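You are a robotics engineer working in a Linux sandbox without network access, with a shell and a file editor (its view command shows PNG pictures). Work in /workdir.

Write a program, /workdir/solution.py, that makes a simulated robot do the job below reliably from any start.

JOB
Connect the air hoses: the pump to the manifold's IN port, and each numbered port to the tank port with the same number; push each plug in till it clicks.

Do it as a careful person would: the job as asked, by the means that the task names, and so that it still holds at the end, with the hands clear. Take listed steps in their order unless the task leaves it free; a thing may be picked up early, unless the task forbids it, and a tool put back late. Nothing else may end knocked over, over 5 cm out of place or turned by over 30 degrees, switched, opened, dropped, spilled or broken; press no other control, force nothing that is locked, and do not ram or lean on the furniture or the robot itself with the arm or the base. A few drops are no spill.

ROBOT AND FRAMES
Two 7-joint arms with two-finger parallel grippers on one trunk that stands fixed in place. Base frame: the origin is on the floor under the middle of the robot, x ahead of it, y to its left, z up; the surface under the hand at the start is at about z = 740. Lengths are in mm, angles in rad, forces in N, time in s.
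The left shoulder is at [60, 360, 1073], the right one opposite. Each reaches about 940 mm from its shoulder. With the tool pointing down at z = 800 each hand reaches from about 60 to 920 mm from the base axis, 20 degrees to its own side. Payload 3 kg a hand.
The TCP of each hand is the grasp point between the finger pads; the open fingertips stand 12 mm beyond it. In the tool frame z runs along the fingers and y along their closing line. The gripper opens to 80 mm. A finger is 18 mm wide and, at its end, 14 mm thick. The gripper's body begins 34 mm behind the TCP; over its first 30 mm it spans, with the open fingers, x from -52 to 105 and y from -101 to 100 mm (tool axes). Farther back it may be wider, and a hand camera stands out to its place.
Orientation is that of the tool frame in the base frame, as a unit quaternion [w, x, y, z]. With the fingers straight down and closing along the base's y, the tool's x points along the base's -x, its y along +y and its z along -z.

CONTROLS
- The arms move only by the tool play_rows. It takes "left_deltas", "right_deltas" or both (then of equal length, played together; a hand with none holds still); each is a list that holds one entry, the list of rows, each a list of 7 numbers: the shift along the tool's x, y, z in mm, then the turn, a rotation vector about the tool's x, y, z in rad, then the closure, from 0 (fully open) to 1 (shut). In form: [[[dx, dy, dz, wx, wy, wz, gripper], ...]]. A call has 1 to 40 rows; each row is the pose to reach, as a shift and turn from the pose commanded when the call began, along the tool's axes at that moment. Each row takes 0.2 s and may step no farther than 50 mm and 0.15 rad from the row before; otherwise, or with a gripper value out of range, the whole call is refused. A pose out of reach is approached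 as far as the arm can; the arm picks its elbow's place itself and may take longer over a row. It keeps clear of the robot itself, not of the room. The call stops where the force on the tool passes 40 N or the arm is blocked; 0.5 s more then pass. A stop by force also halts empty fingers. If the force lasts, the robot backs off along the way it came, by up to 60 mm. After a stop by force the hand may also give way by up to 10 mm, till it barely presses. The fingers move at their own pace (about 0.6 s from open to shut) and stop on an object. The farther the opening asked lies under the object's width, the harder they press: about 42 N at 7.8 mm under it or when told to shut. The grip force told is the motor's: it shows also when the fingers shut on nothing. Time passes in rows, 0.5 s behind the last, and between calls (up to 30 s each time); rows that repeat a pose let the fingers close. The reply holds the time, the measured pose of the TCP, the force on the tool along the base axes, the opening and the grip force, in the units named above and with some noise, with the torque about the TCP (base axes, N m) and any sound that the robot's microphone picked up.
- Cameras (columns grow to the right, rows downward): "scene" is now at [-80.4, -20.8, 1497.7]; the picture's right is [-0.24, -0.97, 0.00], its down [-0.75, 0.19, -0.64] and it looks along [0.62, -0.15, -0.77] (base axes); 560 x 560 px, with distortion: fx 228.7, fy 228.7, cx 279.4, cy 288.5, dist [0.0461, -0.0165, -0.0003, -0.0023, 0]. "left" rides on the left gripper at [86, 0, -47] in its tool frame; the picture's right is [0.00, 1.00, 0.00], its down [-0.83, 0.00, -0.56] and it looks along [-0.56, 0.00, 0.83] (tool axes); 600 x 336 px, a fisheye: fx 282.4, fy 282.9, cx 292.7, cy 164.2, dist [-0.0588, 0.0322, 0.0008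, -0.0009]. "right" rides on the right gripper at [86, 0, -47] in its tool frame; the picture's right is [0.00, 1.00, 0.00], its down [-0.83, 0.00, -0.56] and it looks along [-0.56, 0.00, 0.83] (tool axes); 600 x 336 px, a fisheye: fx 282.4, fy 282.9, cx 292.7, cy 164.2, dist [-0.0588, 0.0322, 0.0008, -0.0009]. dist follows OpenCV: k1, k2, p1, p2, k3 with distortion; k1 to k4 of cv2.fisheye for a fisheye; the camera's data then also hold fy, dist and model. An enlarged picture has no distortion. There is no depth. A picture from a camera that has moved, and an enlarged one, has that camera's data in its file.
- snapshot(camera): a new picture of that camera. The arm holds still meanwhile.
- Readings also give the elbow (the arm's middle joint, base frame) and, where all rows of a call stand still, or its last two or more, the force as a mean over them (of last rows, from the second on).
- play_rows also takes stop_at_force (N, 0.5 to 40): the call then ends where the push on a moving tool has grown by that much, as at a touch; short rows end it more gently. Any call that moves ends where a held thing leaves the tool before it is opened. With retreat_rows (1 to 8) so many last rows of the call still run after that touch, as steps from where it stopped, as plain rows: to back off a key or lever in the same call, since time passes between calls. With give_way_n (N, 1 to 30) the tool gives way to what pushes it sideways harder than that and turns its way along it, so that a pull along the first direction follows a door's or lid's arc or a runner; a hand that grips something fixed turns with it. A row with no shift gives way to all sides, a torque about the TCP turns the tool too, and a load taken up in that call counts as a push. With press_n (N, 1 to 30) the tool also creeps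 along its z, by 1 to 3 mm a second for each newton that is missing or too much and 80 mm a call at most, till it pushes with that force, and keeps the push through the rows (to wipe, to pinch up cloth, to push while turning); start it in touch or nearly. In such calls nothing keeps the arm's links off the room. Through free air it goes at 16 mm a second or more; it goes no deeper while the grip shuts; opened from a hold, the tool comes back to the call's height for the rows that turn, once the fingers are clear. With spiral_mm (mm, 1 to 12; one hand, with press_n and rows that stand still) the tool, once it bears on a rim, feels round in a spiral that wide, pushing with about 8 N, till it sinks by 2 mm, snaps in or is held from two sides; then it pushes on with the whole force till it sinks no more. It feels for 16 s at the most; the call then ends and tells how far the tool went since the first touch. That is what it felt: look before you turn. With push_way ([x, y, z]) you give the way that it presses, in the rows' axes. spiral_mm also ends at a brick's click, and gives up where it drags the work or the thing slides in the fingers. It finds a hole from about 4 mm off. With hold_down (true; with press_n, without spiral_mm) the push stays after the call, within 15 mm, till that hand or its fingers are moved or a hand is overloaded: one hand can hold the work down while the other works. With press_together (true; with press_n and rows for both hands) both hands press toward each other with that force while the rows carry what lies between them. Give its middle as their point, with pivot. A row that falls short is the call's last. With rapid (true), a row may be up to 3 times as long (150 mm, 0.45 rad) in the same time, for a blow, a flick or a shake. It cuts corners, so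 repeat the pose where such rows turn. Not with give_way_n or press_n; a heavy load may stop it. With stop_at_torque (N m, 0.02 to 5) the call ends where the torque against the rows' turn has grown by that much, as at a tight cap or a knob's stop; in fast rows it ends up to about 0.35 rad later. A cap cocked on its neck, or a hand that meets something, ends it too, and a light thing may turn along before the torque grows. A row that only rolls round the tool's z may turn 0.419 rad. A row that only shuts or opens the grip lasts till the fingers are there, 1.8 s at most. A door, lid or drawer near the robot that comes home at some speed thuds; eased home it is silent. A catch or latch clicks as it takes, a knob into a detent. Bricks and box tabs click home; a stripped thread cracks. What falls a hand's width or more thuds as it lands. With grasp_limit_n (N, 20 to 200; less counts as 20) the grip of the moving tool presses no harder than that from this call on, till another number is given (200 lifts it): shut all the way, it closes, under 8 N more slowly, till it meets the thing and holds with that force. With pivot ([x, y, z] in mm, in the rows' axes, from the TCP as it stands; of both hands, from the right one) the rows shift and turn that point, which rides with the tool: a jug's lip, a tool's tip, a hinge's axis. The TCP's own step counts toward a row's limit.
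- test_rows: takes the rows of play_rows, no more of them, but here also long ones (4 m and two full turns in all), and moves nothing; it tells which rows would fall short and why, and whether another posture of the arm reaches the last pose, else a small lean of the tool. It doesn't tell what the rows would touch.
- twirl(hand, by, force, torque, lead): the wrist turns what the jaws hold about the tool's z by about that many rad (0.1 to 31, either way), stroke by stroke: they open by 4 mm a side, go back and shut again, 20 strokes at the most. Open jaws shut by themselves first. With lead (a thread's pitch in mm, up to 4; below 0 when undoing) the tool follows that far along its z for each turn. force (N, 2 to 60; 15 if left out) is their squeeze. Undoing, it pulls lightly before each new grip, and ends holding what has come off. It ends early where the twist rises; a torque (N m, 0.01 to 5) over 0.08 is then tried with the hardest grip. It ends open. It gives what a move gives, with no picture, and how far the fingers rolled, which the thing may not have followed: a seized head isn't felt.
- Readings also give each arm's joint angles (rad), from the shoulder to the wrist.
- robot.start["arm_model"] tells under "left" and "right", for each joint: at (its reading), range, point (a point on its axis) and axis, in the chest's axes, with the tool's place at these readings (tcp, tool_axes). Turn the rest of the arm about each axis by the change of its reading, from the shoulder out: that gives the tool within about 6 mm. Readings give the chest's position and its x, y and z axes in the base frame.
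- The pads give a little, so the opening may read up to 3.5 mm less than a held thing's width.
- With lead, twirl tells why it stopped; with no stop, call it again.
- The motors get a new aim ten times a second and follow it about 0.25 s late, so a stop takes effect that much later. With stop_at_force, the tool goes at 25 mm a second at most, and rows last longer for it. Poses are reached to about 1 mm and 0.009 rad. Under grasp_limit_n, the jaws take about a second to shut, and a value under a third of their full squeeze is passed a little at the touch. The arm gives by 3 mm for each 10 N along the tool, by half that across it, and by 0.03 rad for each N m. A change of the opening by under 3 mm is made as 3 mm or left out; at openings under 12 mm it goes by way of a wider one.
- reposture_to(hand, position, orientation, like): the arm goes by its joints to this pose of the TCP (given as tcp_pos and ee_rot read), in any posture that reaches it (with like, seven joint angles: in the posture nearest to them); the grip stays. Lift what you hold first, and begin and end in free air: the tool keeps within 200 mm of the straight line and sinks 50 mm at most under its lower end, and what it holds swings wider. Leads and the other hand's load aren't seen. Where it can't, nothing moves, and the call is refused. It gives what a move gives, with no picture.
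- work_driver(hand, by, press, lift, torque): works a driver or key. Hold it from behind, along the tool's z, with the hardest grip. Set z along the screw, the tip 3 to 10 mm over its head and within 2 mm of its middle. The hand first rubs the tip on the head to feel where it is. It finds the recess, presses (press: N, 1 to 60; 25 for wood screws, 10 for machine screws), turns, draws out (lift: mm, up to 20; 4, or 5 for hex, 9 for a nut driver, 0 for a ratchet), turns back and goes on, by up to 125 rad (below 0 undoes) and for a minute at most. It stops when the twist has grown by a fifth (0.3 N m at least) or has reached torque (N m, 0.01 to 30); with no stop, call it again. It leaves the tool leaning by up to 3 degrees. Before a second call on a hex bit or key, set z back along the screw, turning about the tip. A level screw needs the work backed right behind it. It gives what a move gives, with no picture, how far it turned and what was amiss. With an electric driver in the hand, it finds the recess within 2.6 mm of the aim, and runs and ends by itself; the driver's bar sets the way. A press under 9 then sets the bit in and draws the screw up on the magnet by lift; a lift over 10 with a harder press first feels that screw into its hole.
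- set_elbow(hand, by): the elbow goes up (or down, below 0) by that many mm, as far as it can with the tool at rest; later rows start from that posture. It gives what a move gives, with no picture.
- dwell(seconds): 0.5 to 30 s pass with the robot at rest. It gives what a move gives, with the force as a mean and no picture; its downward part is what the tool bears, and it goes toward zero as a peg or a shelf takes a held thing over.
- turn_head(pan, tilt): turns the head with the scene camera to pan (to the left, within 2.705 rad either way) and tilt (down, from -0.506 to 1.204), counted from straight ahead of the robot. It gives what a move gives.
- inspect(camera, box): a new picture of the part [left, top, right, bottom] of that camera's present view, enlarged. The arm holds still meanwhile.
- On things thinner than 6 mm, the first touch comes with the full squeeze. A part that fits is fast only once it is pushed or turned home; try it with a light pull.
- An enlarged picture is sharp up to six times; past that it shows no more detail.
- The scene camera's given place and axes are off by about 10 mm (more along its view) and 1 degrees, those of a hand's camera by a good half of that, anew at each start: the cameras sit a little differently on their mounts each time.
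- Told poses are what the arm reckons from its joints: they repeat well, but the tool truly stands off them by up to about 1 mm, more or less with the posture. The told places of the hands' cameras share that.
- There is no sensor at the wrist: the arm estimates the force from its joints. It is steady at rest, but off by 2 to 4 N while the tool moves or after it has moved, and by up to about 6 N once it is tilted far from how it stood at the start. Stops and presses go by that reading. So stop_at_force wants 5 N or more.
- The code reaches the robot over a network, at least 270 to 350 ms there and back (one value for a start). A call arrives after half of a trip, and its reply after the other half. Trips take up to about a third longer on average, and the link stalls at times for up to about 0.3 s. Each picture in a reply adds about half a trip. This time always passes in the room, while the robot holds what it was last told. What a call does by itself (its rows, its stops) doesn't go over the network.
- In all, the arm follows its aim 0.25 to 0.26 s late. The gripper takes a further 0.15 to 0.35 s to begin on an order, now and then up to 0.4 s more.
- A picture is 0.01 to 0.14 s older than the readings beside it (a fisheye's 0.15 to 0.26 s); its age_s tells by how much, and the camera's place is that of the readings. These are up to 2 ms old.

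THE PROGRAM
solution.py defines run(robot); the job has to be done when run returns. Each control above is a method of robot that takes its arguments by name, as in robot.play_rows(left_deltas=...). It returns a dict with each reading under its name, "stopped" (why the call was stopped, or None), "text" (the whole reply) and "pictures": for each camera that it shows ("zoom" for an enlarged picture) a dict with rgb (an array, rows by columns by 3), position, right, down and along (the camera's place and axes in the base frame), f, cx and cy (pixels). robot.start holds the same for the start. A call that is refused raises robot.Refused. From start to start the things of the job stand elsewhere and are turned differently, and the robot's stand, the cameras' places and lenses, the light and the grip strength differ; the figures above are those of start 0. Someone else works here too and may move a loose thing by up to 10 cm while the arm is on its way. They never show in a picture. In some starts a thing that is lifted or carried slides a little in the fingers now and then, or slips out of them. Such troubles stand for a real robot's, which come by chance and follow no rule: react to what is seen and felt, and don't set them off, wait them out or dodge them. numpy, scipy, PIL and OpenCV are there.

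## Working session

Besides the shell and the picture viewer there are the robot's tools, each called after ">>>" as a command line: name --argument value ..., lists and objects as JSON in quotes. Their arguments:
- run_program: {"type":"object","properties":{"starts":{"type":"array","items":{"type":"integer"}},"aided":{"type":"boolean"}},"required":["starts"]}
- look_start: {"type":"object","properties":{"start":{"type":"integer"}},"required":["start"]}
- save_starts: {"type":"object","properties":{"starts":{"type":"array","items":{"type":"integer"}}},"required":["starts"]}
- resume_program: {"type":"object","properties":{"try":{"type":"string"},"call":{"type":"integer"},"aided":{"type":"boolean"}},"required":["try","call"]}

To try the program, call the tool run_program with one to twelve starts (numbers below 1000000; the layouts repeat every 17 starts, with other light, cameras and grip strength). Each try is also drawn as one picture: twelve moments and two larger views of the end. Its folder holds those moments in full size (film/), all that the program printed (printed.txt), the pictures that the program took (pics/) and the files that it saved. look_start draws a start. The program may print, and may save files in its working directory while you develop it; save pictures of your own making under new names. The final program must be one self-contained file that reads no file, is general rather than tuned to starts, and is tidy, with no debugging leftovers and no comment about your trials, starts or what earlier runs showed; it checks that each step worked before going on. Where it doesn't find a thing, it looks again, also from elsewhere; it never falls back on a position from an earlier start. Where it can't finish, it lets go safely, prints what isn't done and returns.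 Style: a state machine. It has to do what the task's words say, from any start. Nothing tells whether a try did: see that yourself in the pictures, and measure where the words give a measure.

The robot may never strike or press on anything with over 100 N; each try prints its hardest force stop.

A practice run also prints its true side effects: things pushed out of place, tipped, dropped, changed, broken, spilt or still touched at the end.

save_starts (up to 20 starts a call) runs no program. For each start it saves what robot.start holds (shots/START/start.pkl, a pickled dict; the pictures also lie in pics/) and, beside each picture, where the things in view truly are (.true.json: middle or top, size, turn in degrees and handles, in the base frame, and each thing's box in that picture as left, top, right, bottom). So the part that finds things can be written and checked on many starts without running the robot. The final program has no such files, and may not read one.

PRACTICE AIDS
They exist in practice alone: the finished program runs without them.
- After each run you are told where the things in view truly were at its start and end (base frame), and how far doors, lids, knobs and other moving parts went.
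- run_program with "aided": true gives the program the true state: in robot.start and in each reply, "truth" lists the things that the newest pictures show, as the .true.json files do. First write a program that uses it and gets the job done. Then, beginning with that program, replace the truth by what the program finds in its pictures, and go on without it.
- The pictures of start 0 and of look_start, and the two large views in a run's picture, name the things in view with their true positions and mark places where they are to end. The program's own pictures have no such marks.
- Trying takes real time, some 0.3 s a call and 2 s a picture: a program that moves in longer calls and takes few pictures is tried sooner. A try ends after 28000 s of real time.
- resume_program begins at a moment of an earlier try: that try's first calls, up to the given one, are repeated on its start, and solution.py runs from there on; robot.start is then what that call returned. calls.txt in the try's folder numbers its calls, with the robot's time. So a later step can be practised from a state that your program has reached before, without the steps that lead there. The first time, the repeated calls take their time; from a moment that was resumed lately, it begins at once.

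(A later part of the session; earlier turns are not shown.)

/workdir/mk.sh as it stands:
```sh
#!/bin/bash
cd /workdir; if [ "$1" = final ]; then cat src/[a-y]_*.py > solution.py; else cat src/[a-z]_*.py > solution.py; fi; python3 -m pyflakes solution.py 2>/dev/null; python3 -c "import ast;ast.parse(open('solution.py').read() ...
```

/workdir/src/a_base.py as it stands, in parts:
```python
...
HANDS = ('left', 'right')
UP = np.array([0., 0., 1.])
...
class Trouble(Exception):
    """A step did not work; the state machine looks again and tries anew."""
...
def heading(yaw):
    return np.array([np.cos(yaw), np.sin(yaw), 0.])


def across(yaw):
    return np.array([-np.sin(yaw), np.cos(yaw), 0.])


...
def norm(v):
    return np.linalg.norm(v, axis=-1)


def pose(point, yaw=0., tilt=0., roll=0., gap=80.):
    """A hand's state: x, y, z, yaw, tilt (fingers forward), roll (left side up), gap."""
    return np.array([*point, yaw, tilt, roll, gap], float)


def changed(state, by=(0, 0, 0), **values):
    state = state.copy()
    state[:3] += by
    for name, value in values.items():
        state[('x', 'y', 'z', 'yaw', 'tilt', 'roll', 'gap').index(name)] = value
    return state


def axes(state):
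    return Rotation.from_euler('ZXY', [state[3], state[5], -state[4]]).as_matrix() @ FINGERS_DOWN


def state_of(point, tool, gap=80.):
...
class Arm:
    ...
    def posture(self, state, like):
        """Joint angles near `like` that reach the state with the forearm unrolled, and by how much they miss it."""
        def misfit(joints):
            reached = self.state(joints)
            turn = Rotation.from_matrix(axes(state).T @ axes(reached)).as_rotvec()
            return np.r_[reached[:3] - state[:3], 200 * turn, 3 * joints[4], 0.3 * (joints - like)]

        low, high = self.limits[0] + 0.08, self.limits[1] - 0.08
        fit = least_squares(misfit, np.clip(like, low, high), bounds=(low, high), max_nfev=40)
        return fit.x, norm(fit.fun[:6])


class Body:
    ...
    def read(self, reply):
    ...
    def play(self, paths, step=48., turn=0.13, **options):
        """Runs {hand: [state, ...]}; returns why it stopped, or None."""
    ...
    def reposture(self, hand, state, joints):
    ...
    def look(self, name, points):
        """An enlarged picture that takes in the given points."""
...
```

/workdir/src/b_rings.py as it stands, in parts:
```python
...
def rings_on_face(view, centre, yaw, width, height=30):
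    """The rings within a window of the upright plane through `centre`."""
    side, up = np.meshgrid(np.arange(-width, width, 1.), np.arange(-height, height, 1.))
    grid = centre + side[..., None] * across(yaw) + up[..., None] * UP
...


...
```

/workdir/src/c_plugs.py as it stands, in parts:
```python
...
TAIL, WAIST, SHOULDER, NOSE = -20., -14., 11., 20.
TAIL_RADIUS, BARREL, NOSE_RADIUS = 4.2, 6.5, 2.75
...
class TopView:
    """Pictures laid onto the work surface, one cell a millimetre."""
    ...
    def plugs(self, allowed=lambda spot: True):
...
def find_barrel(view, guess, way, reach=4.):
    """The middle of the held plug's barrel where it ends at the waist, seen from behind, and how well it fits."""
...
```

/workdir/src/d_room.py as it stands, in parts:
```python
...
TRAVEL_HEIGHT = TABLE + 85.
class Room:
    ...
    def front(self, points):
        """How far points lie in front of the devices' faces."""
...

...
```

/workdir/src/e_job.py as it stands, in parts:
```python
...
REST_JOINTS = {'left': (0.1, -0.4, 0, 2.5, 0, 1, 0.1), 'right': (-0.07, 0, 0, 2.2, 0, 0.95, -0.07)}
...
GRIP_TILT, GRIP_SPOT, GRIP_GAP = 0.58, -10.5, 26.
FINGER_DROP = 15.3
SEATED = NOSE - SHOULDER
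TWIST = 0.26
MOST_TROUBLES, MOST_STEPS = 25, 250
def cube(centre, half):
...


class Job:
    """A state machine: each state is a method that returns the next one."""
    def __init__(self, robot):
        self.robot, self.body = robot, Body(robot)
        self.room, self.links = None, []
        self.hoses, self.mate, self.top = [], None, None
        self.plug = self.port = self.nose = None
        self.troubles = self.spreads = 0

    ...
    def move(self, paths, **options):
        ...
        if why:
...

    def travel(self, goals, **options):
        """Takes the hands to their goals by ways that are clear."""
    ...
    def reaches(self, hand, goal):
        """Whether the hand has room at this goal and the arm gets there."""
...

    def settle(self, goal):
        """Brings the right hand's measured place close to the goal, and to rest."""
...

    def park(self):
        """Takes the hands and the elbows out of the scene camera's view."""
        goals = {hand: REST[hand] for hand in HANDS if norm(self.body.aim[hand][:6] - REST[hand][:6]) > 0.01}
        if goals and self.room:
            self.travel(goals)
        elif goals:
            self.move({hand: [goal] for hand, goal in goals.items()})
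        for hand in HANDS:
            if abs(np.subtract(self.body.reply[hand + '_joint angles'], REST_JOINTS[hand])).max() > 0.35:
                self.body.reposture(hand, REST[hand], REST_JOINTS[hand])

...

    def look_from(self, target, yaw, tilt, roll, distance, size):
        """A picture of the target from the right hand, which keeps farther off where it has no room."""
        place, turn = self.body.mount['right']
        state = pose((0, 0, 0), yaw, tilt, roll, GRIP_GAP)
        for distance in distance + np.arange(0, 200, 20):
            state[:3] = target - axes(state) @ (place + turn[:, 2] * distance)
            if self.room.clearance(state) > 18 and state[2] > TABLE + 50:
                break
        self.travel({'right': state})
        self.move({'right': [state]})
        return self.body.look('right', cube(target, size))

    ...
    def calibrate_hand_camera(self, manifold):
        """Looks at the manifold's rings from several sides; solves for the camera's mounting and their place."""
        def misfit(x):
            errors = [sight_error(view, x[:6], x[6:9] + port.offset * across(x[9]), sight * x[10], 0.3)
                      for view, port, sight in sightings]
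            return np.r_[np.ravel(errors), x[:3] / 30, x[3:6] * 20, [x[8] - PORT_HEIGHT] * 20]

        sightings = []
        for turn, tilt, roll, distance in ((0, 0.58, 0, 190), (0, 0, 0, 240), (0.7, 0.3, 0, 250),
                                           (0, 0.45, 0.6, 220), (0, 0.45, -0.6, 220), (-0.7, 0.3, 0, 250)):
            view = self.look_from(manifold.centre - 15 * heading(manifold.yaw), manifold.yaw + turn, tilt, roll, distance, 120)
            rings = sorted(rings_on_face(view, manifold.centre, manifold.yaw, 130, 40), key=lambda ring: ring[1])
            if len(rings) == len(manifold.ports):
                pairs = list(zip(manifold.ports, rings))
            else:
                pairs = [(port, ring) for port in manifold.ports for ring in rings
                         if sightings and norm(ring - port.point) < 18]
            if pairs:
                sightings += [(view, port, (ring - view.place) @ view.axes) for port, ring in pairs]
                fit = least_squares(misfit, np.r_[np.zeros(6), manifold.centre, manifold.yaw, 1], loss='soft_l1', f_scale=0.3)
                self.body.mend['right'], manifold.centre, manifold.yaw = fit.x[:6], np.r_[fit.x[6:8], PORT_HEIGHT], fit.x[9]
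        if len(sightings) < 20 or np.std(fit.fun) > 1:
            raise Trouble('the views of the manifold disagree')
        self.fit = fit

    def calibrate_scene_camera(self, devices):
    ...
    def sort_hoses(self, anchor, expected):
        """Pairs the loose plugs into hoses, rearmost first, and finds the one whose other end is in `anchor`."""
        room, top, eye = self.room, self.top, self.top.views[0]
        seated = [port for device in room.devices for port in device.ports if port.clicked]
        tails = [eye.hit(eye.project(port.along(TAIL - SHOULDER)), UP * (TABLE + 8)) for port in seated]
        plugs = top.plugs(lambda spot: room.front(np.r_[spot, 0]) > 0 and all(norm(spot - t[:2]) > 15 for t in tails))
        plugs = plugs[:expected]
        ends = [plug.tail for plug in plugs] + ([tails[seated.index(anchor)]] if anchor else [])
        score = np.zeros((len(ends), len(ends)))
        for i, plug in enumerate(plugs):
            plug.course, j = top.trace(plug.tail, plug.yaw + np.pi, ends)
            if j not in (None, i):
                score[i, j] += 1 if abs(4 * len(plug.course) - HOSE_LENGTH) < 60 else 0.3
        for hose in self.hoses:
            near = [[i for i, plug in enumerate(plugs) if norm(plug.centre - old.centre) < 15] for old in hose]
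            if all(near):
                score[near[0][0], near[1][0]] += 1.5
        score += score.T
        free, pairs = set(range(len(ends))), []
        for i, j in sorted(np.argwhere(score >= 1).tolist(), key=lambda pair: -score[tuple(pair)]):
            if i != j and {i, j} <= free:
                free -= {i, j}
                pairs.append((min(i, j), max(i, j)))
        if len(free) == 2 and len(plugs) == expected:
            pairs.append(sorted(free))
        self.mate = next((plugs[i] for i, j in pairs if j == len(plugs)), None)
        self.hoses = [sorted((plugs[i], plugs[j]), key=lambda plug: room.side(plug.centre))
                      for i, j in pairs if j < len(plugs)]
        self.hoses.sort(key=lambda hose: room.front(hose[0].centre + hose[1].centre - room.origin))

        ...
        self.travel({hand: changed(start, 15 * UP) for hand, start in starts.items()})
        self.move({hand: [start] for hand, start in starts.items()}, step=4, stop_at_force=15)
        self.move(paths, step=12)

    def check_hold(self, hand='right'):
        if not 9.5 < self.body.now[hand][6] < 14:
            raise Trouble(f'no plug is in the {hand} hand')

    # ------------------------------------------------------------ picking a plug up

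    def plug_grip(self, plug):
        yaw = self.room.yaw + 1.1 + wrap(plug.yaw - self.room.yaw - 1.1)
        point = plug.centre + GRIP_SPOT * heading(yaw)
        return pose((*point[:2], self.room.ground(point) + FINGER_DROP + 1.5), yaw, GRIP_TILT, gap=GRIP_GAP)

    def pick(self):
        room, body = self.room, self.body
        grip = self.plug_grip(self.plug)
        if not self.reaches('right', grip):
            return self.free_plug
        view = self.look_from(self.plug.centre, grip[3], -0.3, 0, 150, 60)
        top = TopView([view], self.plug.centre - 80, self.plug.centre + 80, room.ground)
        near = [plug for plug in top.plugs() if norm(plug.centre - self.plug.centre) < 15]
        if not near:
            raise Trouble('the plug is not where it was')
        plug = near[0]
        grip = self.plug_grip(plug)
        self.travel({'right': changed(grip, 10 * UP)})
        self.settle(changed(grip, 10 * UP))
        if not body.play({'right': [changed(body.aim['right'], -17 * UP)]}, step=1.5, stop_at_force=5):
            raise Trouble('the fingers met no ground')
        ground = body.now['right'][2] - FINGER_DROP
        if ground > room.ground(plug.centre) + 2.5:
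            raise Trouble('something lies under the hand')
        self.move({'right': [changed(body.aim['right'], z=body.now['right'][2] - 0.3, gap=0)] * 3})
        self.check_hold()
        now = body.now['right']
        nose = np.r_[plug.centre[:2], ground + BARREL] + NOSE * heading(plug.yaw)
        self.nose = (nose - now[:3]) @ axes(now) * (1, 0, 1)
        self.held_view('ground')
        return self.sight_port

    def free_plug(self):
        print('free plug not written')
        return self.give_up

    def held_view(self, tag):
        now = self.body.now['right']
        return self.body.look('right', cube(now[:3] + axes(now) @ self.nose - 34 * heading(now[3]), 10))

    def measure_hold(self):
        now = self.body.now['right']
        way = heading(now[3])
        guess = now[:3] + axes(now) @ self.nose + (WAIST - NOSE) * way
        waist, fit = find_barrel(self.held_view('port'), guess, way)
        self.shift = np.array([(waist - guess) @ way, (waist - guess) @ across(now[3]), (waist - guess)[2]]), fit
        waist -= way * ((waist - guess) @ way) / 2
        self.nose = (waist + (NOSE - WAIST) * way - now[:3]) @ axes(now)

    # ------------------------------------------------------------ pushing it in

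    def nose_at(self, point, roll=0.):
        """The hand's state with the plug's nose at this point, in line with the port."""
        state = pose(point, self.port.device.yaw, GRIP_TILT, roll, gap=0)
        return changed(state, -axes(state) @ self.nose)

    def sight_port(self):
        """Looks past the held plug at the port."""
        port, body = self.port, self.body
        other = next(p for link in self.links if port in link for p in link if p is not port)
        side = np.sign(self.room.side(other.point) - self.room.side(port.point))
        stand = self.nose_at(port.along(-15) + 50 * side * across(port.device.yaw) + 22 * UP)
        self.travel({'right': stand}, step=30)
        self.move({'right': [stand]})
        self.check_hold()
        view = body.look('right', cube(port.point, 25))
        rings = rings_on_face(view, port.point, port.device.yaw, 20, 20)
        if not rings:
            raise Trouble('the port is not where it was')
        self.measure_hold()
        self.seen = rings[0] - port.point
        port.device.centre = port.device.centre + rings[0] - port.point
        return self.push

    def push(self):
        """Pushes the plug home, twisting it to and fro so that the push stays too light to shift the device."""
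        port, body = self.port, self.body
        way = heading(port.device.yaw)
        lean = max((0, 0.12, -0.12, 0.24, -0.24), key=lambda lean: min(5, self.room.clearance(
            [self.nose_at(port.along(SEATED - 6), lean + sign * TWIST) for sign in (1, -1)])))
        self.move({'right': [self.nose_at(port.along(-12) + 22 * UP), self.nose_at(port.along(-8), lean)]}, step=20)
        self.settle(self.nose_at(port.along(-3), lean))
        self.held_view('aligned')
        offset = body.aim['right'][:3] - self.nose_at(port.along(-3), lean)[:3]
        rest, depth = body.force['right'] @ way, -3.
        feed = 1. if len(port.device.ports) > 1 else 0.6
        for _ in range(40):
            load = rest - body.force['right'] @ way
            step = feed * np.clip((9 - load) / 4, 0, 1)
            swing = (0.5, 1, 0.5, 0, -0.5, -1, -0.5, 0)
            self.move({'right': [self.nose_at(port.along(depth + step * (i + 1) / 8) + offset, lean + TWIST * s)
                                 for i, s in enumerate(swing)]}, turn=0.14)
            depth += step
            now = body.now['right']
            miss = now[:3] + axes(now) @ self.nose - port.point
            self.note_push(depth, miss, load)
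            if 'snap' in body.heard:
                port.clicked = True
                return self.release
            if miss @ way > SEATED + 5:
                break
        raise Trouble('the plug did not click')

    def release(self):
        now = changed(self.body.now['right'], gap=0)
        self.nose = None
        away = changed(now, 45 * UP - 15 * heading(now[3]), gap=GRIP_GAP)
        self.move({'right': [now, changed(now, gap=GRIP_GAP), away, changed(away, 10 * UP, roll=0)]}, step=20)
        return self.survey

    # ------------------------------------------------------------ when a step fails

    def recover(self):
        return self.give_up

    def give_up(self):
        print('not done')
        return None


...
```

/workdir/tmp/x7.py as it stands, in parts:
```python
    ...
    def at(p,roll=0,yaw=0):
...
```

```bash
cd /workdir; python3 - <<'E'
s=open('src/e_job.py').read()
a=s.index("    # ------------------------------------------------------------ picking a plug up")
s=s[:a]+'''    # ------------------------------------------------------------ picking a plug up

    def plug_grip(self, plug):
        yaw = self.room.yaw + 1.1 + wrap(plug.yaw - self.room.yaw - 1.1)
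        point = plug.centre + GRIP_SPOT * heading(yaw)
        return pose((*point[:2], self.room.ground(point) + FINGER_DROP + 1.5), yaw, GRIP_TILT, gap=GRIP_GAP)

    def look_closely(self, plug):
        """The plug as the right hand's camera sees it, and the ground round it."""
        yaw = self.plug_grip(plug)[3]
        for tilt in (-0.3, 0, 0.25):
            if self.reaches('right', self.viewpoint(plug.centre, yaw, tilt, 0, 150)):
                break
        view = self.look_from(plug.centre, yaw, tilt, 0, 150, 60)
        top = TopView([view], plug.centre - 80, plug.centre + 80, self.room.ground)
        near = [seen for seen in top.plugs() if norm(seen.centre - plug.centre) < 15]
        if not near:
            raise Trouble('the plug is not where it was')
        return near[0], top

    def pick(self):
        room, body = self.room, self.body
        if not self.reaches('right', self.plug_grip(self.plug)):
            return self.free_plug
        plug, top = self.look_closely(self.plug)
        self.grip = grip = self.plug_grip(plug)
        if not self.fingers_fit(top, grip, plug):
            return self.free_plug
        self.travel({'right': changed(grip, 10 * UP)})
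        self.settle(changed(grip, 10 * UP))
        if not body.play({'right': [changed(body.aim['right'], -17 * UP)]}, step=1.5, stop_at_force=5):
            raise Trouble('the fingers met no ground')
        ground = body.now['right'][2] - FINGER_DROP
        if ground > room.ground(plug.centre) + 2.5:
            self.move({'right': [changed(grip, 40 * UP)]})
            return self.free_plug
        self.move({'right': [changed(body.aim['right'], z=body.now['right'][2] - 0.3, gap=0)] * 3})
        self.check_hold()
        now = body.now['right']
        nose = np.r_[plug.centre[:2], ground + BARREL] + NOSE * heading(plug.yaw)
        self.nose = (nose - now[:3]) @ axes(now) * (1, 0, 1)
        self.move({'right': [changed(now, 25 * UP - 15 * heading(now[3]), gap=0)]}, step=15)
        return self.sight_port

    def measure_hold(self):
        """Sees where the plug sits between the fingers."""
        now = self.body.now['right']
        way = heading(now[3])
        guess = now[:3] + axes(now) @ self.nose + (WAIST - NOSE) * way
        waist, fit = find_barrel(self.body.look('right', cube(guess, 10)), guess, way)
        shift = waist - guess
        shift += way * (np.clip(shift @ way, -3, 3) / 2 - shift @ way)
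        self.nose = self.nose + shift @ axes(now)
        return shift, fit

    # ------------------------------------------------------------ pushing it in

    def nose_at(self, point, roll=0.):
        """The hand's state with the plug's nose at this point, in line with the port."""
        state = pose(point, self.port.device.yaw, GRIP_TILT, roll, gap=0)
        return changed(state, -axes(state) @ self.nose)

    def sight_port(self):
        """Brings the plug before the port, in a posture that twists well, and looks past it at the port."""
        port, body = self.port, self.body
        other = next(p for link in self.links if port in link for p in link if p is not port)
        side = np.sign(self.room.side(other.point) - self.room.side(port.point))
        stand = self.nose_at(port.along(-15) + 50 * side * across(port.device.yaw) + 22 * UP)
        before = changed(stand, -75 * heading(stand[3]) + 15 * UP)
        self.travel({'right': changed(before, tilt=0.1)}, step=30)
        body.reposture('right', before, body.arms['right'].posture(before, PUSH_JOINTS)[0])
        self.move({'right': [stand] * 2}, step=30)
        self.check_hold()
        view = body.look('right', cube(port.point, 25))
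        rings = rings_on_face(view, port.point, port.device.yaw, 20, 20)
        if not rings:
            raise Trouble('the port is not where it was')
        port.device.centre = port.device.centre + rings[0] - port.point
        self.measure_hold()
        return self.push

    def push(self):
        """Pushes the plug home, twisting it to and fro so that the push stays too light to shift the device."""
        port, body = self.port, self.body
        self.move({'right': [self.nose_at(port.along(-12) + 22 * UP), self.nose_at(port.along(-8))]}, step=20)
        self.settle(self.nose_at(port.along(-3)))
        offset = body.aim['right'][:3] - self.nose_at(port.along(-3))[:3]
        depth, feed = (7, 1.3) if len(port.device.ports) > 1 else (5, 0.8)
        self.move({'right': [self.nose_at(port.along(depth) + offset)]}, step=1.5)
        shares = np.arange(1, 17) / 16
        while depth < SEATED + 15:
            self.move({'right': [self.nose_at(port.along(depth + feed * share) + offset, TWIST * np.sin(4 * np.pi * share))
                                 for share in shares]})
            depth += feed
            self.note_push(depth)
            if 'snap' in body.heard:
                port.clicked = True
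                return self.release
        raise Trouble('the plug did not click')

    def release(self):
        now = changed(self.body.now['right'], gap=0)
        self.nose = None
        away = changed(now, 45 * UP - 15 * heading(now[3]), gap=GRIP_GAP)
        self.move({'right': [now, changed(now, gap=GRIP_GAP), away]}, step=20)
        return self.survey

    # ------------------------------------------------------------ when a step fails

    def put_back(self):
        """Draws the held plug away from the devices and lays it down where it was taken."""
        now, grip = changed(self.body.now['right'], gap=0), changed(self.grip, gap=0)
        self.move({'right': [now, changed(now, -heading(now[3]) * max(0, 70 - self.room.front(now)))]}, step=4)
        self.travel({'right': changed(grip, 12 * UP)}, step=30)
        self.body.play({'right': [changed(grip, UP)]}, step=3, stop_at_force=8)

    def let_go(self):
        body = self.body
        nose, self.nose = self.nose, None
        if nose is not None and self.holds('right'):
            self.put_back()
        for hand in HANDS:
            now = changed(body.now[hand], gap=GRIP_GAP)
            body.play({hand: [now, changed(now, z=max(now[2], TRAVEL_HEIGHT))]}, step=20)

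    def recover(self):
        self.let_go()
        return self.survey if self.links else self.find_devices

    def give_up(self):
        try:
            self.let_go()
            self.park()
        except (Trouble, self.robot.Refused) as trouble:
            print(f'the hands could not be parked: {trouble}')
        if not self.links:
            print('not done: the devices were not found, and no hose is connected')
        for a, b in self.links:
            if not (a.clicked and b.clicked):
                print(f'not done: the hose between the {a.device.name} and the {b.device.name}')


def run(robot):
    Job(robot).run()
'''
s=s.replace('''    def check_hold(self, hand='right'):
        if not 9.5 < self.body.now[hand][6] < 14:
            raise Trouble(f'no plug is in the {hand} hand')
''','''    def fingers_fit(self, top, grip, plug):
        """Whether the fingers come down on bare ground on both sides of this grip."""
        along, side = np.meshgrid(np.arange(-9., 10), np.r_[-28:-7, 8:29])
        spots = grip[:3] + along[..., None] * heading(grip[3]) + side[..., None] * across(grip[3])
        others = [other.centre + s * heading(other.yaw) for other in self.loose
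                  if norm(other.centre - plug.centre) > 11 for s in (-14, 0, 14)]
        return np.sum(top.at(spots) > 0.5) < 12 and all(norm((spots - other)[..., :2]).min() > BARREL for other in others)

    def free_plug(self):
        raise Trouble('free plug not written')

    def holds(self, hand):
        return 9.5 < self.body.now[hand][6] < 14

    def check_hold(self, hand='right'):
        if not self.holds(hand):
            raise Trouble(f'no plug is in the {hand} hand')
''')
s=s.replace('''    def look_from(self, target, yaw, tilt, roll, distance, size):
        """A picture of the target from the right hand, which keeps farther off where it has no room."""
''','''    def viewpoint(self, target, yaw, tilt, roll, distance):
        """The right hand's state with its camera on the target; it keeps farther off where it has no room."""
''').replace('''                break
        self.travel({'right': state})
''','''                break
        return state

    def look_from(self, target, yaw, tilt, roll, distance, size):
        state = self.viewpoint(target, yaw, tilt, roll, distance)
        self.travel({'right': state})
''')
s=s.replace("TWIST = 0.26","TWIST = 0.11\nPUSH_JOINTS = (0, 0.7, 0, 2.1, 0, 0, 0)")
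s=s.replace("        plugs = plugs[:expected]\n","        self.loose = plugs = plugs[:expected]\n")
s=s.replace("self.hoses, self.mate, self.top = [], None, None","self.loose, self.hoses, self.mate, self.top = [], [], None, None").replace("self.plug = self.port = self.nose = None","self.plug = self.port = self.grip = self.nose = None")
s=s.replace("        self.fit = fit\n","        return fit\n")
s=s.replace("np.subtract(self.body.reply[hand + '_joint angles'], REST_JOINTS[hand])","self.body.joints[hand] - REST_JOINTS[hand]")
open('src/e_job.py','w').write(s)
E
cat > src/z_debug.py <<'E'


# ======================================================== debugging only
import pickle
np.set_printoptions(precision=1, suppress=True, linewidth=250)
MOST_TROUBLES = 5
class Dbg(Job):
    def __init__(self, robot):
        self.f = open('log.txt', 'w'); self.truth = None; self.calls = 0
        for name in ('inspect','play_rows','reposture_to','test_rows','snapshot','turn_head'):
            setattr(robot, name, self.count(getattr(robot, name)))
        super().__init__(robot)
        for name in ('survey','spread','pick','sight_port','push','release','free_plug','recover','find_devices','draw_out','finish'):
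            if hasattr(self, name): setattr(self, name, self.wrap(name, getattr(self, name)))
    def count(self, fn):
        def g(**k):
            self.calls += 1
            if self.calls > 1200: raise SystemError('too many calls')
            r = fn(**k); self.truth = r.get('truth', self.truth)
            if r.get('stopped') and 'stop_at_force' not in k: self.say('   STOP', self.calls, r['stopped'][:150])
            h = [l for l in r['text'].splitlines() if l.startswith('heard') and 'snap' not in l]
            if h: self.say('   HEARD', self.calls, h)
            return r
        return g
    def say(self, *a):
        print(*[np.round(x, 2) if isinstance(x, (float, np.floating)) else x for x in a], file=self.f, flush=True)
    def calibrate_hand_camera(self, m):
        fit = super().calibrate_hand_camera(m); self.say('cal', len(fit.fun), np.std(fit.fun)); return fit
    def wrap(self, name, fn):
        def g():
            self.say('>>', name, self.calls, self.body.reply['t'], *([self.port.device.name, self.port.offset] if name == 'push' else []))
            if name == 'push': self.dev0 = self.dev()
            try: r = fn()
            except Exception as e:
                self.say('!!', repr(e), self.body.now['right'], self.body.force['right'], self.body.joints['right']); raise
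            if name == 'survey':
                f = lambda p: p and (int(self.room.front(p.centre)), int(self.room.side(p.centre)), int(np.degrees(p.yaw)))
                self.say('hoses', len(self.loose), [[f(p) for p in h] for h in self.hoses], 'mate', f(self.mate))
            try: pickle.dump({k: v for k, v in vars(self).items() if k in ('room','links','spreads')} | dict(mend=self.body.mend), open('state.pkl', 'wb')) if name == 'find_devices' else 0
            except Exception as e: self.say('no pickle', e)
            return r
        g.__name__ = name
        return g
    def true_plug(self):
        now = self.body.now['right']
        return [t for t in self.truth or [] if t['name'] == 'hose plug' and norm(np.array(t['centre']) - now[:3]) < 30]
    def measure_hold(self):
        shift, fit = super().measure_hold(); now = self.body.now['right']; t = self.true_plug()
        self.say('   hold', shift, fit, 'nose', axes(now) @ self.nose, now[6], *(['true-model', np.array(t[0]['centre']) - (now[:3] + axes(now) @ self.nose - 20 * heading(now[3])), t[0]['tilt']] if t else []), self.body.joints['right'])
        return shift, fit
    def dev(self):
        return [t['centre'][:2] + [t['yaw']] for t in self.truth or [] if 'hose' not in t['name'] and 'mat' not in t['name'] and norm(np.array(t['centre'][:2]) - self.port.device.centre[:2]) < 70]
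    def note_push(self, depth):
        b = self.body; now = b.now['right']
        self.say('     ', depth, now[:3] + axes(now) @ self.nose - self.port.point, b.force['right'], self.dev(), [t['tilt'] for t in self.true_plug()], b.joints['right'][4:6], b.heard)
def run(robot):
    Dbg(robot).run()
E
./mk.sh
```

```text
(no output)
```

>>> run_program --starts '[3,10]' --aided true

```text
start 3: the program ran to its end; ended at 562 s after 281 calls; force stops 0; side effects: none; picture: runs/034_start3/film.png
truly, at the start (base frame, mm): green air hose middle [680.0, -131.0, 748.0]; hose plug middle [688.0, 138.0, 751.0], turned -166.0 degrees; hose plug middle [672.0, -400.0, 752.0], turned -34.0 degrees; green air hose middle [639.0, -230.0, 748.0]; hose plug middle [647.0, 39.0, 751.0], turned -166.0 degrees; hose plug middle [631.0, -499.0, 752.0], turned -34.0 degrees; green air hose middle [604.0, -129.0, 748.0]; hose plug middle [612.0, 140.0, 751.0], turned -166.0 degrees; hose plug middle [596.0, -398.0, 751.0], turned -11.0 degrees; green air hose middle [563.0, -228.0, 748.0]; hose plug middle [571.0, 42.0, 751.0], turned -158.0 degrees; hose plug middle [555.0, -497.0, 751.0], turned -11.0 degrees; green air hose middle [528.0, -127.0, 748.0]; hose plug middle [536.0, 143.0, 751.0], turned -157.0 degrees; hose plug middle [520.0, -396.0, 751.0], turned -11.0 degrees; green and red twin tank middle [781.0, 91.0, 822.0], turned -92.0 degrees
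truly, at the end (base frame, mm): green air hose middle [641.0, -67.0, 763.0]; hose plug middle [732.0, 137.0, 787.0], turned 67.0 degrees; hose plug middle [722.0, -274.0, 787.0], turned 137.0 degrees; green air hose middle [591.0, -364.0, 764.0]; hose plug middle [723.0, -231.0, 786.0], turned -80.0 degrees; hose plug middle [710.0, -499.0, 786.0], turned 162.0 degrees; green air hose middle [539.0, -30.0, 754.0]; hose plug middle [450.0, 214.0, 747.0], turned 7.0 degrees; hose plug middle [724.0, -187.0, 786.0], turned 121.0 degrees; green air hose middle [394.0, -222.0, 743.0]; hose plug middle [402.0, 47.0, 747.0], turned -178.0 degrees; hose plug middle [384.0, -491.0, 747.0], turned -12.0 degrees; green air hose middle [342.0, -121.0, 743.0]; hose plug middle [350.0, 149.0, 746.0], turned 178.0 degrees; hose plug middle [333.0, -390.0, 747.0], turned -4.0 degrees; blue and yellow twin tank middle [768.0, -459.0, 822.0], turned -91.0 degrees
free_plug: free plug not written
free_plug: free plug not written
free_plug: free plug not written
free_plug: free plug not written
free_plug: free plug not written
free_plug: free plug not written
not done: the hose between the manifold and the left tank
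not done: the hose between the right tank and the manifold
not done: the hose between the manifold and the pump

start 10: the program ran to its end; ended at 551 s after 273 calls; force stops 0; side effects: none; picture: runs/034_start10/film.png
truly, at the start (base frame, mm): green air hose middle [735.0, -242.0, 748.0]; hose plug middle [736.0, 28.0, 751.0], turned -164.0 degrees; hose plug middle [734.0, -511.0, 752.0], turned -33.0 degrees; green air hose middle [696.0, -341.0, 748.0]; hose plug middle [697.0, -72.0, 751.0], turned -164.0 degrees; hose plug middle [695.0, -611.0, 752.0], turned -33.0 degrees; green air hose middle [659.0, -241.0, 748.0]; hose plug middle [660.0, 28.0, 751.0], turned -164.0 degrees; hose plug middle [658.0, -511.0, 751.0], turned -9.0 degrees; green air hose middle [620.0, -341.0, 748.0]; hose plug middle [621.0, -72.0, 751.0], turned -157.0 degrees; hose plug middle [619.0, -610.0, 751.0], turned -10.0 degrees; green air hose middle [583.0, -241.0, 748.0]; hose plug middle [584.0, 28.0, 751.0], turned -155.0 degrees; hose plug middle [582.0, -510.0, 751.0], turned -10.0 degrees; teal t-shirt middle [761.0, 229.0, 774.0], its own corners (two of the hem, then the upper outer ends) [[773.0, 197.0, 752.0], [780.0, 223.0, 745.0], [848.0, 288.0, 745.0], [662.0, 202.0, 746.0]], the middle of its top edge [745.0, 273.0, 746.0], 21% lying open
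truly, at the end (base frame, mm): green air hose middle [690.0, -179.0, 763.0]; hose plug middle [779.0, 27.0, 787.0], turned -81.0 degrees; hose plug middle [778.0, -382.0, 787.0], turned -121.0 degrees; green air hose middle [651.0, -476.0, 764.0]; hose plug middle [778.0, -340.0, 787.0], turned -71.0 degrees; hose plug middle [775.0, -609.0, 786.0], turned -177.0 degrees; green air hose middle [589.0, -143.0, 754.0]; hose plug middle [495.0, 99.0, 747.0], turned 9.0 degrees; hose plug middle [778.0, -295.0, 787.0], turned 100.0 degrees; green air hose middle [450.0, -341.0, 743.0]; hose plug middle [451.0, -72.0, 747.0], turned -179.0 degrees; hose plug middle [451.0, -610.0, 747.0], turned -4.0 degrees; green air hose middle [395.0, -241.0, 743.0]; hose plug middle [395.0, 28.0, 747.0], turned -177.0 degrees; hose plug middle [397.0, -510.0, 747.0], turned -4.0 degrees; grey rubber mat middle [725.0, -291.0, 742.0], turned -90.0 degrees
free_plug: free plug not written
free_plug: free plug not written
free_plug: free plug not written
free_plug: free plug not written
free_plug: free plug not written
free_plug: free plug not written
not done: the hose between the manifold and the left tank
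not done: the hose between the right tank and the manifold
not done: the hose between the manifold and the pump
```

```bash
cd /workdir; for s in 3 10; do echo "=== $s"; cut -c1-190 runs/034_start$s/log.txt | head -190; done
```

```text
=== 3
>> find_devices 0 0.0
cal 116 0.25
no pickle Can't pickle <class '<run_path>.Room'>: import of module '<run_path>' failed
>> survey 24 37.6
hoses 10 [[(49, -170, -92), (49, 367, 88)], [(87, -270, -92), (88, 267, 88)], [(125, -171, -91), (126, 367, 87)], [(163, -271, -92), (164, 267, 88)], [(201, -171, -92), (202, 367, 88)]] mate
>> spread 29 45.2
>> survey 35 64.2
hoses 10 [[(49, -170, -92), (49, 368, 88)], [(87, -271, -92), (88, 267, 88)], [(125, -171, -91), (126, 367, 87)], [(163, -271, -92), (164, 267, 88)], [(389, -172, -91), (389, 366, 88)]] mate
>> spread 41 74.6
>> survey 47 90.5
hoses 10 [[(49, -170, -92), (49, 367, 88)], [(87, -271, -92), (88, 267, 88)], [(125, -171, -91), (126, 367, 87)], [(335, -271, -92), (334, 267, 88)], [(389, -172, -91), (389, 366, 88)]] mate
>> spread 51 94.8
>> survey 57 112.0
hoses 10 [[(49, -170, -92), (49, 367, 88)], [(87, -271, -92), (88, 267, 88)], [(279, -171, -91), (279, 367, 88)], [(335, -271, -92), (334, 267, 88)], [(389, -172, -91), (389, 366, 88)]] mate
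>> spread 62 118.0
>> survey 65 131.6
hoses 10 [[(49, -170, -92), (49, 367, 88)], [(177, -271, -94), (169, 267, 81)], [(279, -171, -91), (279, 367, 88)], [(335, -271, -92), (334, 267, 88)], [(389, -171, -92), (389, 366, 88)]] ma
>> spread 69 135.4
>> survey 72 148.6
hoses 10 [[(119, -170, -90), (113, 368, 80)], [(177, -271, -94), (169, 267, 81)], [(279, -171, -91), (279, 366, 88)], [(335, -271, -92), (334, 267, 88)], [(389, -172, -91), (389, 366, 88)]] 
>> pick 77 154.0
>> sight_port 87 174.6
   hold [ 0.7 -0.2 -1.9] 0.68 nose [ 31.4  -1.3 -10.2] 11.5 true-model [-0.9  0.5  0.7] 90 [ 0.6  0.7 -0.4  2.2 -0.  -0.2  0.4]
>> push 92 182.8 manifold -44.0
      8.3 [ 5.7  0.1 -0.7] [-11.    1.7  -0.6] [[762.0, -231.0, -92.0]] [90] [-0.1 -0.2] 
      9.6 [ 6.8 -0.1 -0.9] [-10.3   1.5  -1.2] [[763.0, -232.0, -91.0]] [91] [-0.1 -0.2] 
      10.9 [ 8.2 -0.4 -0.8] [-10.3   2.1  -0.2] [[764.0, -232.0, -91.0]] [91] [-0.  -0.2] 
      12.2 [ 9.9 -0.7 -1. ] [-10.    1.3   0.6] [[764.0, -232.0, -91.0]] [91] [-0.  -0.2] 
      13.5 [10.9 -0.9 -0.8] [-10.3  -0.4  -0.5] [[765.0, -232.0, -91.0]] [91] [-0.  -0.2] 
      14.8 [12.9 -1.2 -0.3] [-7.7  1.4 -0.8] [[765.0, -232.0, -91.0]] [92] [ 0.  -0.2] 
      16.1 [13.6 -1.2 -0.5] [-9.2  1.7 -1.2] [[765.0, -232.0, -91.0]] [92] [ 0.  -0.2] heard: snap
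>> release 103 219.4
>> survey 104 221.7
hoses 9 [[(176, -271, -93), (168, 267, 81)], [(279, -171, -91), (279, 366, 88)], [(335, -271, -92), (334, 267, 88)], [(389, -172, -91), (389, 366, 88)]] mate (115, 402, 94)
>> pick 108 224.6
>> sight_port 121 248.1
   hold [ 0.9 -0.6 -1.7] 0.55 nose [31.4 -1.6 -9.6] 11.3 true-model [ 0.1 -0.2  0.1] 92 [ 1.1  1.  -0.5  1.6  0.   0.3  0.9]
>> push 126 256.2 left tank 42.0
      8.3 [5.3 1.5 0.4] [-6.6  3.9 -0.8] [[783.0, 92.0, -93.0]] [90] [0.  0.4] 
      9.6 [6.3 1.6 0.3] [-10.5   2.8   0. ] [[783.0, 92.0, -93.0]] [89] [0.  0.4] 
      10.9 [7.3 1.9 0.6] [-10.6   4.    0.3] [[783.0, 92.0, -93.0]] [89] [0.  0.4] 
      12.2 [8.5 2.3 0.4] [-9.1  5.9 -1.4] [[784.0, 92.0, -93.0]] [89] [0.  0.4] 
      13.5 [9.8 2.3 0.7] [-9.6  5.8 -1.4] [[784.0, 92.0, -94.0]] [89] [0.  0.4] 
      14.8 [11.3  2.2  0.9] [-10.6   5.2  -1. ] [[785.0, 92.0, -94.0]] [89] [0.  0.4] 
      16.1 [12.4  2.4  0.6] [-8.1  5.9  0.4] [[785.0, 92.0, -94.0]] [89] [0.  0.4] heard: snap
>> release 137 292.7
>> survey 138 295.0
hoses 8 [[(177, -271, -93), (168, 267, 80)], [(279, -171, -91), (279, 366, 88)], [(335, -271, -92), (334, 267, 88)], [(389, -172, -92), (389, 366, 88)]] mate None
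>> pick 143 301.4
>> sight_port 155 324.9
   hold [ 0.7 -0.6 -1.3] 0.7 nose [31.1 -1.5 -9.7] 11.7 true-model [-0.5  0.1 -0.1] 91 [-0.3  0.6  0.2  2.3  0.1 -0.3 -0.2]
>> push 160 333.1 right tank -42.0
      8.3 [ 5.7 -0.6 -0.5] [-8.5  1.   1. ] [[766.0, -459.0, -92.0]] [89] [-0.  -0.2] 
      9.6 [ 6.7 -0.4 -0.8] [-12.7   0.2   0.8] [[767.0, -459.0, -92.0]] [90] [-0.1 -0.2] 
      10.9 [ 7.8 -0.6 -1.3] [-12.    0.7   0.7] [[767.0, -459.0, -91.0]] [91] [-0.1 -0.2] 
      12.2 [ 9.4 -1.  -1.4] [-10.6   0.4  -0.8] [[767.0, -459.0, -91.0]] [91] [-0.1 -0.2] 
      13.5 [10.9 -0.9 -1.2] [-11.6   0.5   0.2] [[767.0, -459.0, -91.0]] [91] [-0.1 -0.2] heard: snap
>> release 170 362.7
>> survey 171 364.8
hoses 7 [[(279, -171, -91), (279, 366, 88)], [(335, -271, -92), (334, 267, 88)], [(389, -172, -91), (389, 366, 88)]] mate (182, 185, 90)
>> pick 176 369.3
>> sight_port 188 392.4
   hold [ 1.5 -0.1 -1.4] 0.52 nose [ 32.3  -0.6 -10.3] 11.2 true-model [ 0.5  0.1 -0.3] 90 [ 0.4  0.6 -0.2  2.2 -0.  -0.3  0.3]
>> push 193 400.6 manifold 0.0
      8.3 [ 5.2 -0.1 -0.7] [-11.9  -0.5   2. ] [[767.0, -232.0, -91.0]] [90] [ 0.1 -0.2] 
      9.6 [ 6.5 -0.1 -0.9] [-10.4  -1.3  -1.3] [[767.0, -232.0, -91.0]] [91] [ 0.1 -0.2] 
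      10.9 [ 8.1  0.3 -1.4] [-12.5   1.1  -0.8] [[767.0, -232.0, -91.0]] [92] [ 0.1 -0.2] 
      12.2 [ 9.9  0.4 -1.2] [-13.3   1.7  -0.3] [[768.0, -232.0, -91.0]] [92] [ 0.1 -0.2] heard: snap
>> release 202 426.3
>> survey 203 428.6
hoses 6 [[(279, -171, -91), (279, 366, 88)], [(335, -271, -92), (334, 267, 88)], [(389, -172, -91), (389, 366, 88)]] mate None
>> pick 208 433.1
>> sight_port 220 456.4
   hold [ 1.  -0.  -0.7] 0.64 nose [32.  -0.4 -9.1] 11.5 true-model [-1.5  0.1  0. ] 90 [ 0.8  0.7 -0.4  2.1  0.1 -0.1  0.5]
>> push 225 464.6 manifold 44.0
      8.3 [ 5.8  0.3 -0.3] [-9.9  2.3 -0.1] [] [90] [ 0.  -0.2] 
      9.6 [ 6.9  0.1 -0.4] [-13.4   2.1   0.4] [] [90] [ 0.1 -0.2] 
      10.9 [ 7.8  0.2 -0.3] [-13.6   2.    0.7] [] [91] [ 0.1 -0.2] 
      12.2 [10.3  0.4 -0.2] [-7.9  1.3  1. ] [] [92] [ 0.1 -0.2] 
      13.5 [11.1  0.4 -0.4] [-8.3  1.5  0.5] [] [92] [ 0.1 -0.2] 
      14.8 [12.3  0.1 -0.4] [-9.3  2.6  0.8] [[769.0, -232.0, -91.0]] [92] [ 0.1 -0.2] heard: snap
>> release 236 498.2
>> survey 237 500.5
hoses 5 [[(335, -271, -92), (334, 267, 88)], [(389, -172, -91), (389, 366, 88)]] mate (291, 435, 97)
>> pick 242 505.2
>> free_plug 242 505.2
!! Trouble('free plug not written') [ 599.6 -400.  1049.9    0.    -0.     0.    25.6] [-0.6  0.6  0.6] [ 0.3  0.  -0.4  2.1  0.   1.  -0.1]
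>> recover 242 505.2
>> survey 244 511.1
hoses 5 [[(335, -271, -92), (334, 267, 88)], [(389, -172, -91), (389, 366, 88)]] mate (291, 435, 97)
>> pick 249 514.6
>> free_plug 249 514.6
!! Trouble('free plug not written') [ 599.6 -400.1 1049.6    0.    -0.     0.    25.6] [-0.5  0.7  1. ] [ 0.3  0.  -0.4  2.1  0.   1.  -0.1]
>> recover 249 514.6
>> survey 251 520.5
hoses 5 [[(335, -271, -92), (334, 267, 88)], [(389, -172, -91), (389, 366, 88)]] mate (291, 435, 97)
>> pick 256 524.0
>> free_plug 256 524.0
!! Trouble('free plug not written') [ 599.6 -400.  1049.6    0.    -0.     0.    25.6] [-0.4  0.7  1. ] [ 0.3  0.  -0.4  2.1  0.   1.  -0.1]
>> recover 256 524.0
>> survey 258 529.9
hoses 5 [[(335, -271, -92), (334, 267, 88)], [(389, -172, -91), (389, 366, 88)]] mate (291, 435, 97)
>> pick 263 533.5
>> free_plug 263 533.5
!! Trouble('free plug not written') [ 599.6 -400.1 1049.6    0.    -0.     0.    25.6] [-0.4  0.7  0.9] [ 0.3  0.  -0.4  2.1  0.   1.  -0.1]
>> recover 263 533.5
>> survey 265 539.3
hoses 5 [[(335, -271, -92), (334, 267, 88)], [(389, -172, -91), (389, 366, 88)]] mate (291, 435, 97)
>> pick 270 542.8
>> free_plug 270 542.8
!! Trouble('free plug not written') [ 599.6 -400.  1049.6    0.    -0.     0.    25.6] [-0.4  0.8  0.9] [ 0.3  0.  -0.4  2.1  0.   1.  -0.1]
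>> recover 270 542.8
>> survey 272 548.6
hoses 5 [[(335, -271, -92), (334, 267, 88)], [(389, -172, -91), (389, 366, 88)]] mate (291, 435, 97)
>> pick 277 552.1
>> free_plug 277 552.1
!! Trouble('free plug not written') [ 599.6 -400.  1049.6    0.    -0.     0.    25.6] [-0.3  0.8  0.9] [ 0.3  0.  -0.4  2.1  0.   1.  -0.1]
=== 10
>> find_devices 0 0.0
cal 116 0.31
no pickle Can't pickle <class '<run_path>.Room'>: import of module '<run_path>' failed
>> survey 24 38.5
hoses 10 [[(49, -171, -90), (49, 367, 89)], [(87, -271, -91), (87, 266, 90)], [(125, -171, -90), (125, 367, 89)], [(162, -272, -91), (163, 266, 90)], [(200, -172, -91), (201, 366, 90)]] mate
>> spread 29 45.4
>> survey 35 63.5
hoses 10 [[(49, -171, -90), (49, 367, 89)], [(87, -271, -91), (87, 266, 90)], [(125, -171, -90), (125, 367, 89)], [(162, -272, -91), (163, 266, 90)], [(386, -174, -89), (390, 365, 91)]] mate
>> spread 41 73.2
>> survey 47 89.2
hoses 10 [[(49, -171, -90), (49, 367, 89)], [(87, -271, -91), (87, 266, 90)], [(125, -171, -90), (125, 367, 89)], [(331, -274, -89), (334, 264, 90)], [(386, -174, -89), (390, 365, 90)]] mate
>> spread 52 96.2
>> survey 58 114.3
hoses 10 [[(49, -171, -90), (49, 367, 89)], [(87, -271, -90), (87, 266, 90)], [(277, -173, -90), (280, 366, 90)], [(331, -274, -90), (334, 264, 90)], [(386, -174, -89), (390, 365, 90)]] mate
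>> spread 64 124.2
>> survey 67 138.0
hoses 10 [[(49, -171, -90), (49, 367, 89)], [(173, -271, -90), (170, 266, 82)], [(277, -173, -90), (280, 366, 90)], [(331, -274, -90), (334, 264, 90)], [(386, -174, -89), (390, 365, 90)]] ma
>> spread 72 144.5
>> survey 75 157.7
hoses 10 [[(116, -172, -88), (115, 366, 85)], [(173, -271, -90), (170, 266, 82)], [(277, -173, -90), (280, 366, 90)], [(331, -274, -89), (334, 264, 90)], [(386, -174, -89), (390, 365, 90)]] 
>> pick 80 163.6
>> sight_port 91 185.6
   hold [ 1.5 -0.2  0.1] 0.56 nose [32.5 -0.3 -8.7] 11.5 true-model [0.8 0.2 0.5] 91 [ 0.1  0.7 -0.   2.1  0.1 -0.2 -0. ]
>> push 96 193.8 manifold -44.0
      8.3 [ 5.6 -0.1 -0.8] [-7.9 -1.8 -1. ] [[820.0, -340.0, -90.0]] [89] [ 0.  -0.2] 
      9.6 [ 6.5 -0.1 -1.2] [-8.2 -0.9 -1.7] [[820.0, -340.0, -90.0]] [90] [-0.  -0.2] 
      10.9 [ 8.1 -0.2 -1.5] [-9.  -0.7 -0.7] [[820.0, -340.0, -90.0]] [91] [-0.  -0.2] 
      12.2 [ 9.6 -0.4 -1.7] [-7.2  0.6 -2.8] [[821.0, -340.0, -90.0]] [91] [-0.  -0.1] 
      13.5 [10.8 -0.4 -1.7] [-8.2 -1.9 -1.5] [[821.0, -340.0, -90.0]] [91] [-0.  -0.1] heard: snap
>> release 106 223.3
>> survey 107 225.4
hoses 9 [[(172, -271, -90), (170, 266, 82)], [(277, -173, -90), (280, 366, 90)], [(331, -274, -89), (334, 264, 90)], [(386, -174, -89), (390, 365, 90)]] mate (119, 398, 98)
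>> pick 111 228.3
>> sight_port 121 249.4
   hold [1.  0.3 1.6] 0.62 nose [31.5  0.2 -6.6] 11.5 true-model [ 0.4  1.  -0.2] 91 [ 0.9  0.9 -0.4  1.7  0.   0.1  0.7]
>> push 126 257.6 left tank 42.0
      8.3 [6.9 0.1 0.7] [-6.9 -0.8 -2.3] [[831.0, -17.0, -91.0]] [89] [0.  0.2] 
      9.6 [7.6 0.5 0.9] [-7.3  0.9  0.8] [[832.0, -16.0, -91.0]] [89] [0.  0.2] 
      10.9 [8.9 0.7 1.1] [-7.3  0.   0.1] [[832.0, -16.0, -91.0]] [89] [0.  0.2] 
      12.2 [10.3  1.   0.9] [-7.   1.3 -2.6] [[832.0, -16.0, -91.0]] [88] [0.  0.2] 
      13.5 [11.7  1.4  1.1] [-6.3  0.  -1.3] [[833.0, -16.0, -92.0]] [88] [0.  0.2] 
      14.8 [12.7  1.4  1.1] [-5.4  3.2 -1.8] [[833.0, -16.0, -92.0]] [88] [0.  0.3] 
      16.1 [14.   1.6  1.1] [-7.8  2.  -1.7] [[833.0, -16.0, -92.0]] [88] [0.  0.3] heard: snap
>> release 138 295.8
>> survey 139 298.1
hoses 8 [[(172, -271, -89), (169, 266, 82)], [(277, -173, -90), (280, 366, 90)], [(331, -274, -89), (334, 264, 90)], [(386, -174, -89), (390, 365, 90)]] mate None
>> pick 144 304.0
>> sight_port 156 327.7
   hold [ 1.  -0.   0.8] 0.66 nose [31.  0. -8.] 11.5 true-model [ 1.2 -0.9 -0.5] 90 [-0.6  0.8  0.3  1.9  0.  -0.1 -0.5]
>> push 161 335.9 right tank -42.0
      8.3 [ 5.4 -0.6 -0.3] [-7.6 -1.2  1.7] [[829.0, -567.0, -90.0]] [91] [-0.  0.] 
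      9.6 [ 6.5 -1.  -0.4] [-8.8  1.   0.3] [[830.0, -567.0, -90.0]] [91] [-0.  0.] 
      10.9 [ 7.7 -1.  -1. ] [-9.3  0.2 -1.1] [[830.0, -567.0, -90.0]] [91] [-0.1  0. ] 
      12.2 [ 9.1 -1.  -0.8] [-6.   0.3 -0.1] [[830.0, -567.0, -90.0]] [92] [-0.1  0. ] 
      13.5 [10.6 -1.1 -0.8] [-9.  -0.9 -1.6] [[830.0, -567.0, -90.0]] [92] [-0.1  0. ] heard: snap
>> release 171 366.0
>> survey 172 368.2
hoses 7 [[(277, -173, -90), (280, 366, 90)], [(331, -274, -89), (334, 264, 90)], [(386, -174, -89), (390, 365, 90)]] mate (183, 183, 91)
>> pick 177 373.1
>> sight_port 189 396.7
   hold [0.5 0.2 1.8] 0.71 nose [31.   0.1 -6.9] 11.5 true-model [ 1.1 -0.6 -0.9] 91 [-0.1  0.7  0.   2.1 -0.  -0.2 -0. ]
>> push 194 404.9 manifold 0.0
      8.3 [ 6.1 -0.3  0.1] [-9.3 -2.4  0.5] [[822.0, -340.0, -90.0]] [90] [ 0.  -0.2] 
      9.6 [ 7.1 -0.1 -0.1] [-8.2  0.2 -1.5] [[822.0, -340.0, -90.0]] [90] [ 0.  -0.2] 
      10.9 [ 8.  -0.2 -0.6] [-7.9 -1.7 -3.6] [[823.0, -340.0, -90.0]] [91] [ 0.  -0.1] 
      12.2 [ 9.5 -0.3 -0.5] [-8.2 -0.8  0. ] [[823.0, -340.0, -90.0]] [91] [ 0.  -0.1] 
      13.5 [11.  -0.  -0.4] [-9.7 -1.2 -1.9] [[823.0, -339.0, -90.0]] [91] [ 0.  -0.1] heard: snap
>> release 204 434.8
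>> survey 205 436.9
hoses 6 [[(277, -173, -90), (280, 366, 90)], [(331, -274, -89), (334, 264, 90)], [(386, -174, -89), (390, 365, 90)]] mate None
>> pick 209 439.8
>> sight_port 221 463.2
   hold [1.5 0.2 0.8] 0.61 nose [31.8  0.3 -7.9] 11.5 true-model [ 1.3 -0.2  0.9] 90 [ 0.4  0.7 -0.2  2.  -0.  -0.1  0.3]
>> push 226 471.4 manifold 44.0
      8.3 [ 5.6 -0.4 -0.9] [-9.9  1.6  0.3] [] [90] [-0.1 -0.1] 
      9.6 [ 7.2 -0.3 -1.2] [-7.2 -0.4 -3.3] [] [90] [-0.1 -0.1] 
      10.9 [ 8.7  0.1 -1.5] [-7.5  0.4 -1.6] [] [91] [-0.1 -0.1] 
      12.2 [ 9.8  0.1 -1.8] [-8.9 -0.2 -3.4] [] [91] [-0.  -0.1] 
      13.5 [11.2 -0.  -1.7] [-8.3 -0.9 -2. ] [] [92] [-0.  -0.1] heard: snap
>> release 235 499.6
>> survey 236 501.9
hoses 5 [[(331, -274, -90), (334, 264, 90)], [(386, -174, -89), (390, 365, 90)]] mate (291, 437, 98)
>> pick 240 504.7
>> free_plug 240 504.7
!! Trouble('free plug not written') [ 599.5 -399.9 1049.9    0.     0.     0.    26.6] [ 2.6  1.4 -2. ] [-0.   0.  -0.1  2.1  0.   1.  -0.1]
>> recover 240 504.7
>> survey 242 510.3
hoses 5 [[(331, -274, -89), (334, 264, 90)], [(386, -174, -89), (390, 365, 90)]] mate (291, 437, 98)
>> pick 246 512.2
>> free_plug 246 512.2
!! Trouble('free plug not written') [ 599.7 -399.7 1050.     0.     0.     0.    26.6] [ 2.7  1.6 -2. ] [-0.   0.  -0.1  2.1  0.   1.  -0.1]
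>> recover 246 512.2
>> survey 248 517.9
hoses 5 [[(331, -274, -89), (334, 264, 90)], [(386, -174, -89), (390, 365, 90)]] mate (291, 437, 98)
>> pick 252 519.9
>> free_plug 252 519.9
!! Trouble('free plug not written') [ 599.7 -399.7 1050.     0.     0.     0.    26.6] [ 2.6  1.6 -2. ] [-0.   0.  -0.1  2.1  0.   1.  -0.1]
>> recover 252 519.9
>> survey 254 525.6
hoses 5 [[(331, -274, -89), (334, 264, 90)], [(386, -174, -89), (390, 365, 90)]] mate (291, 437, 98)
>> pick 258 527.5
>> free_plug 258 527.5
!! Trouble('free plug not written') [ 599.7 -399.7 1050.     0.     0.     0.    26.6] [ 2.8  1.6 -2. ] [-0.   0.  -0.1  2.1  0.   1.  -0.1]
>> recover 258 527.5
>> survey 260 533.5
hoses 5 [[(331, -274, -90), (334, 264, 90)], [(386, -174, -89), (390, 365, 90)]] mate (291, 437, 98)
>> pick 264 535.4
>> free_plug 264 535.4
!! Trouble('free plug not written') [ 599.7 -399.7 1050.     0.     0.     0.    26.6] [ 2.6  1.5 -2.1] [-0.   0.  -0.1  2.1  0.   1.  -0.1]
>> recover 264 535.4
>> survey 266 541.0
hoses 5 [[(331, -274, -89), (334, 264, 90)], [(386, -174, -89), (390, 365, 90)]] mate (291, 437, 98)
>> pick 270 542.9
>> free_plug 270 542.9
!! Trouble('free plug not written') [ 599.7 -399.7 1050.     0.     0.     0.    26.6] [ 2.6  1.5 -2. ] [-0.   0.  -0.1  2.1  0.   1.  -0.1]
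```

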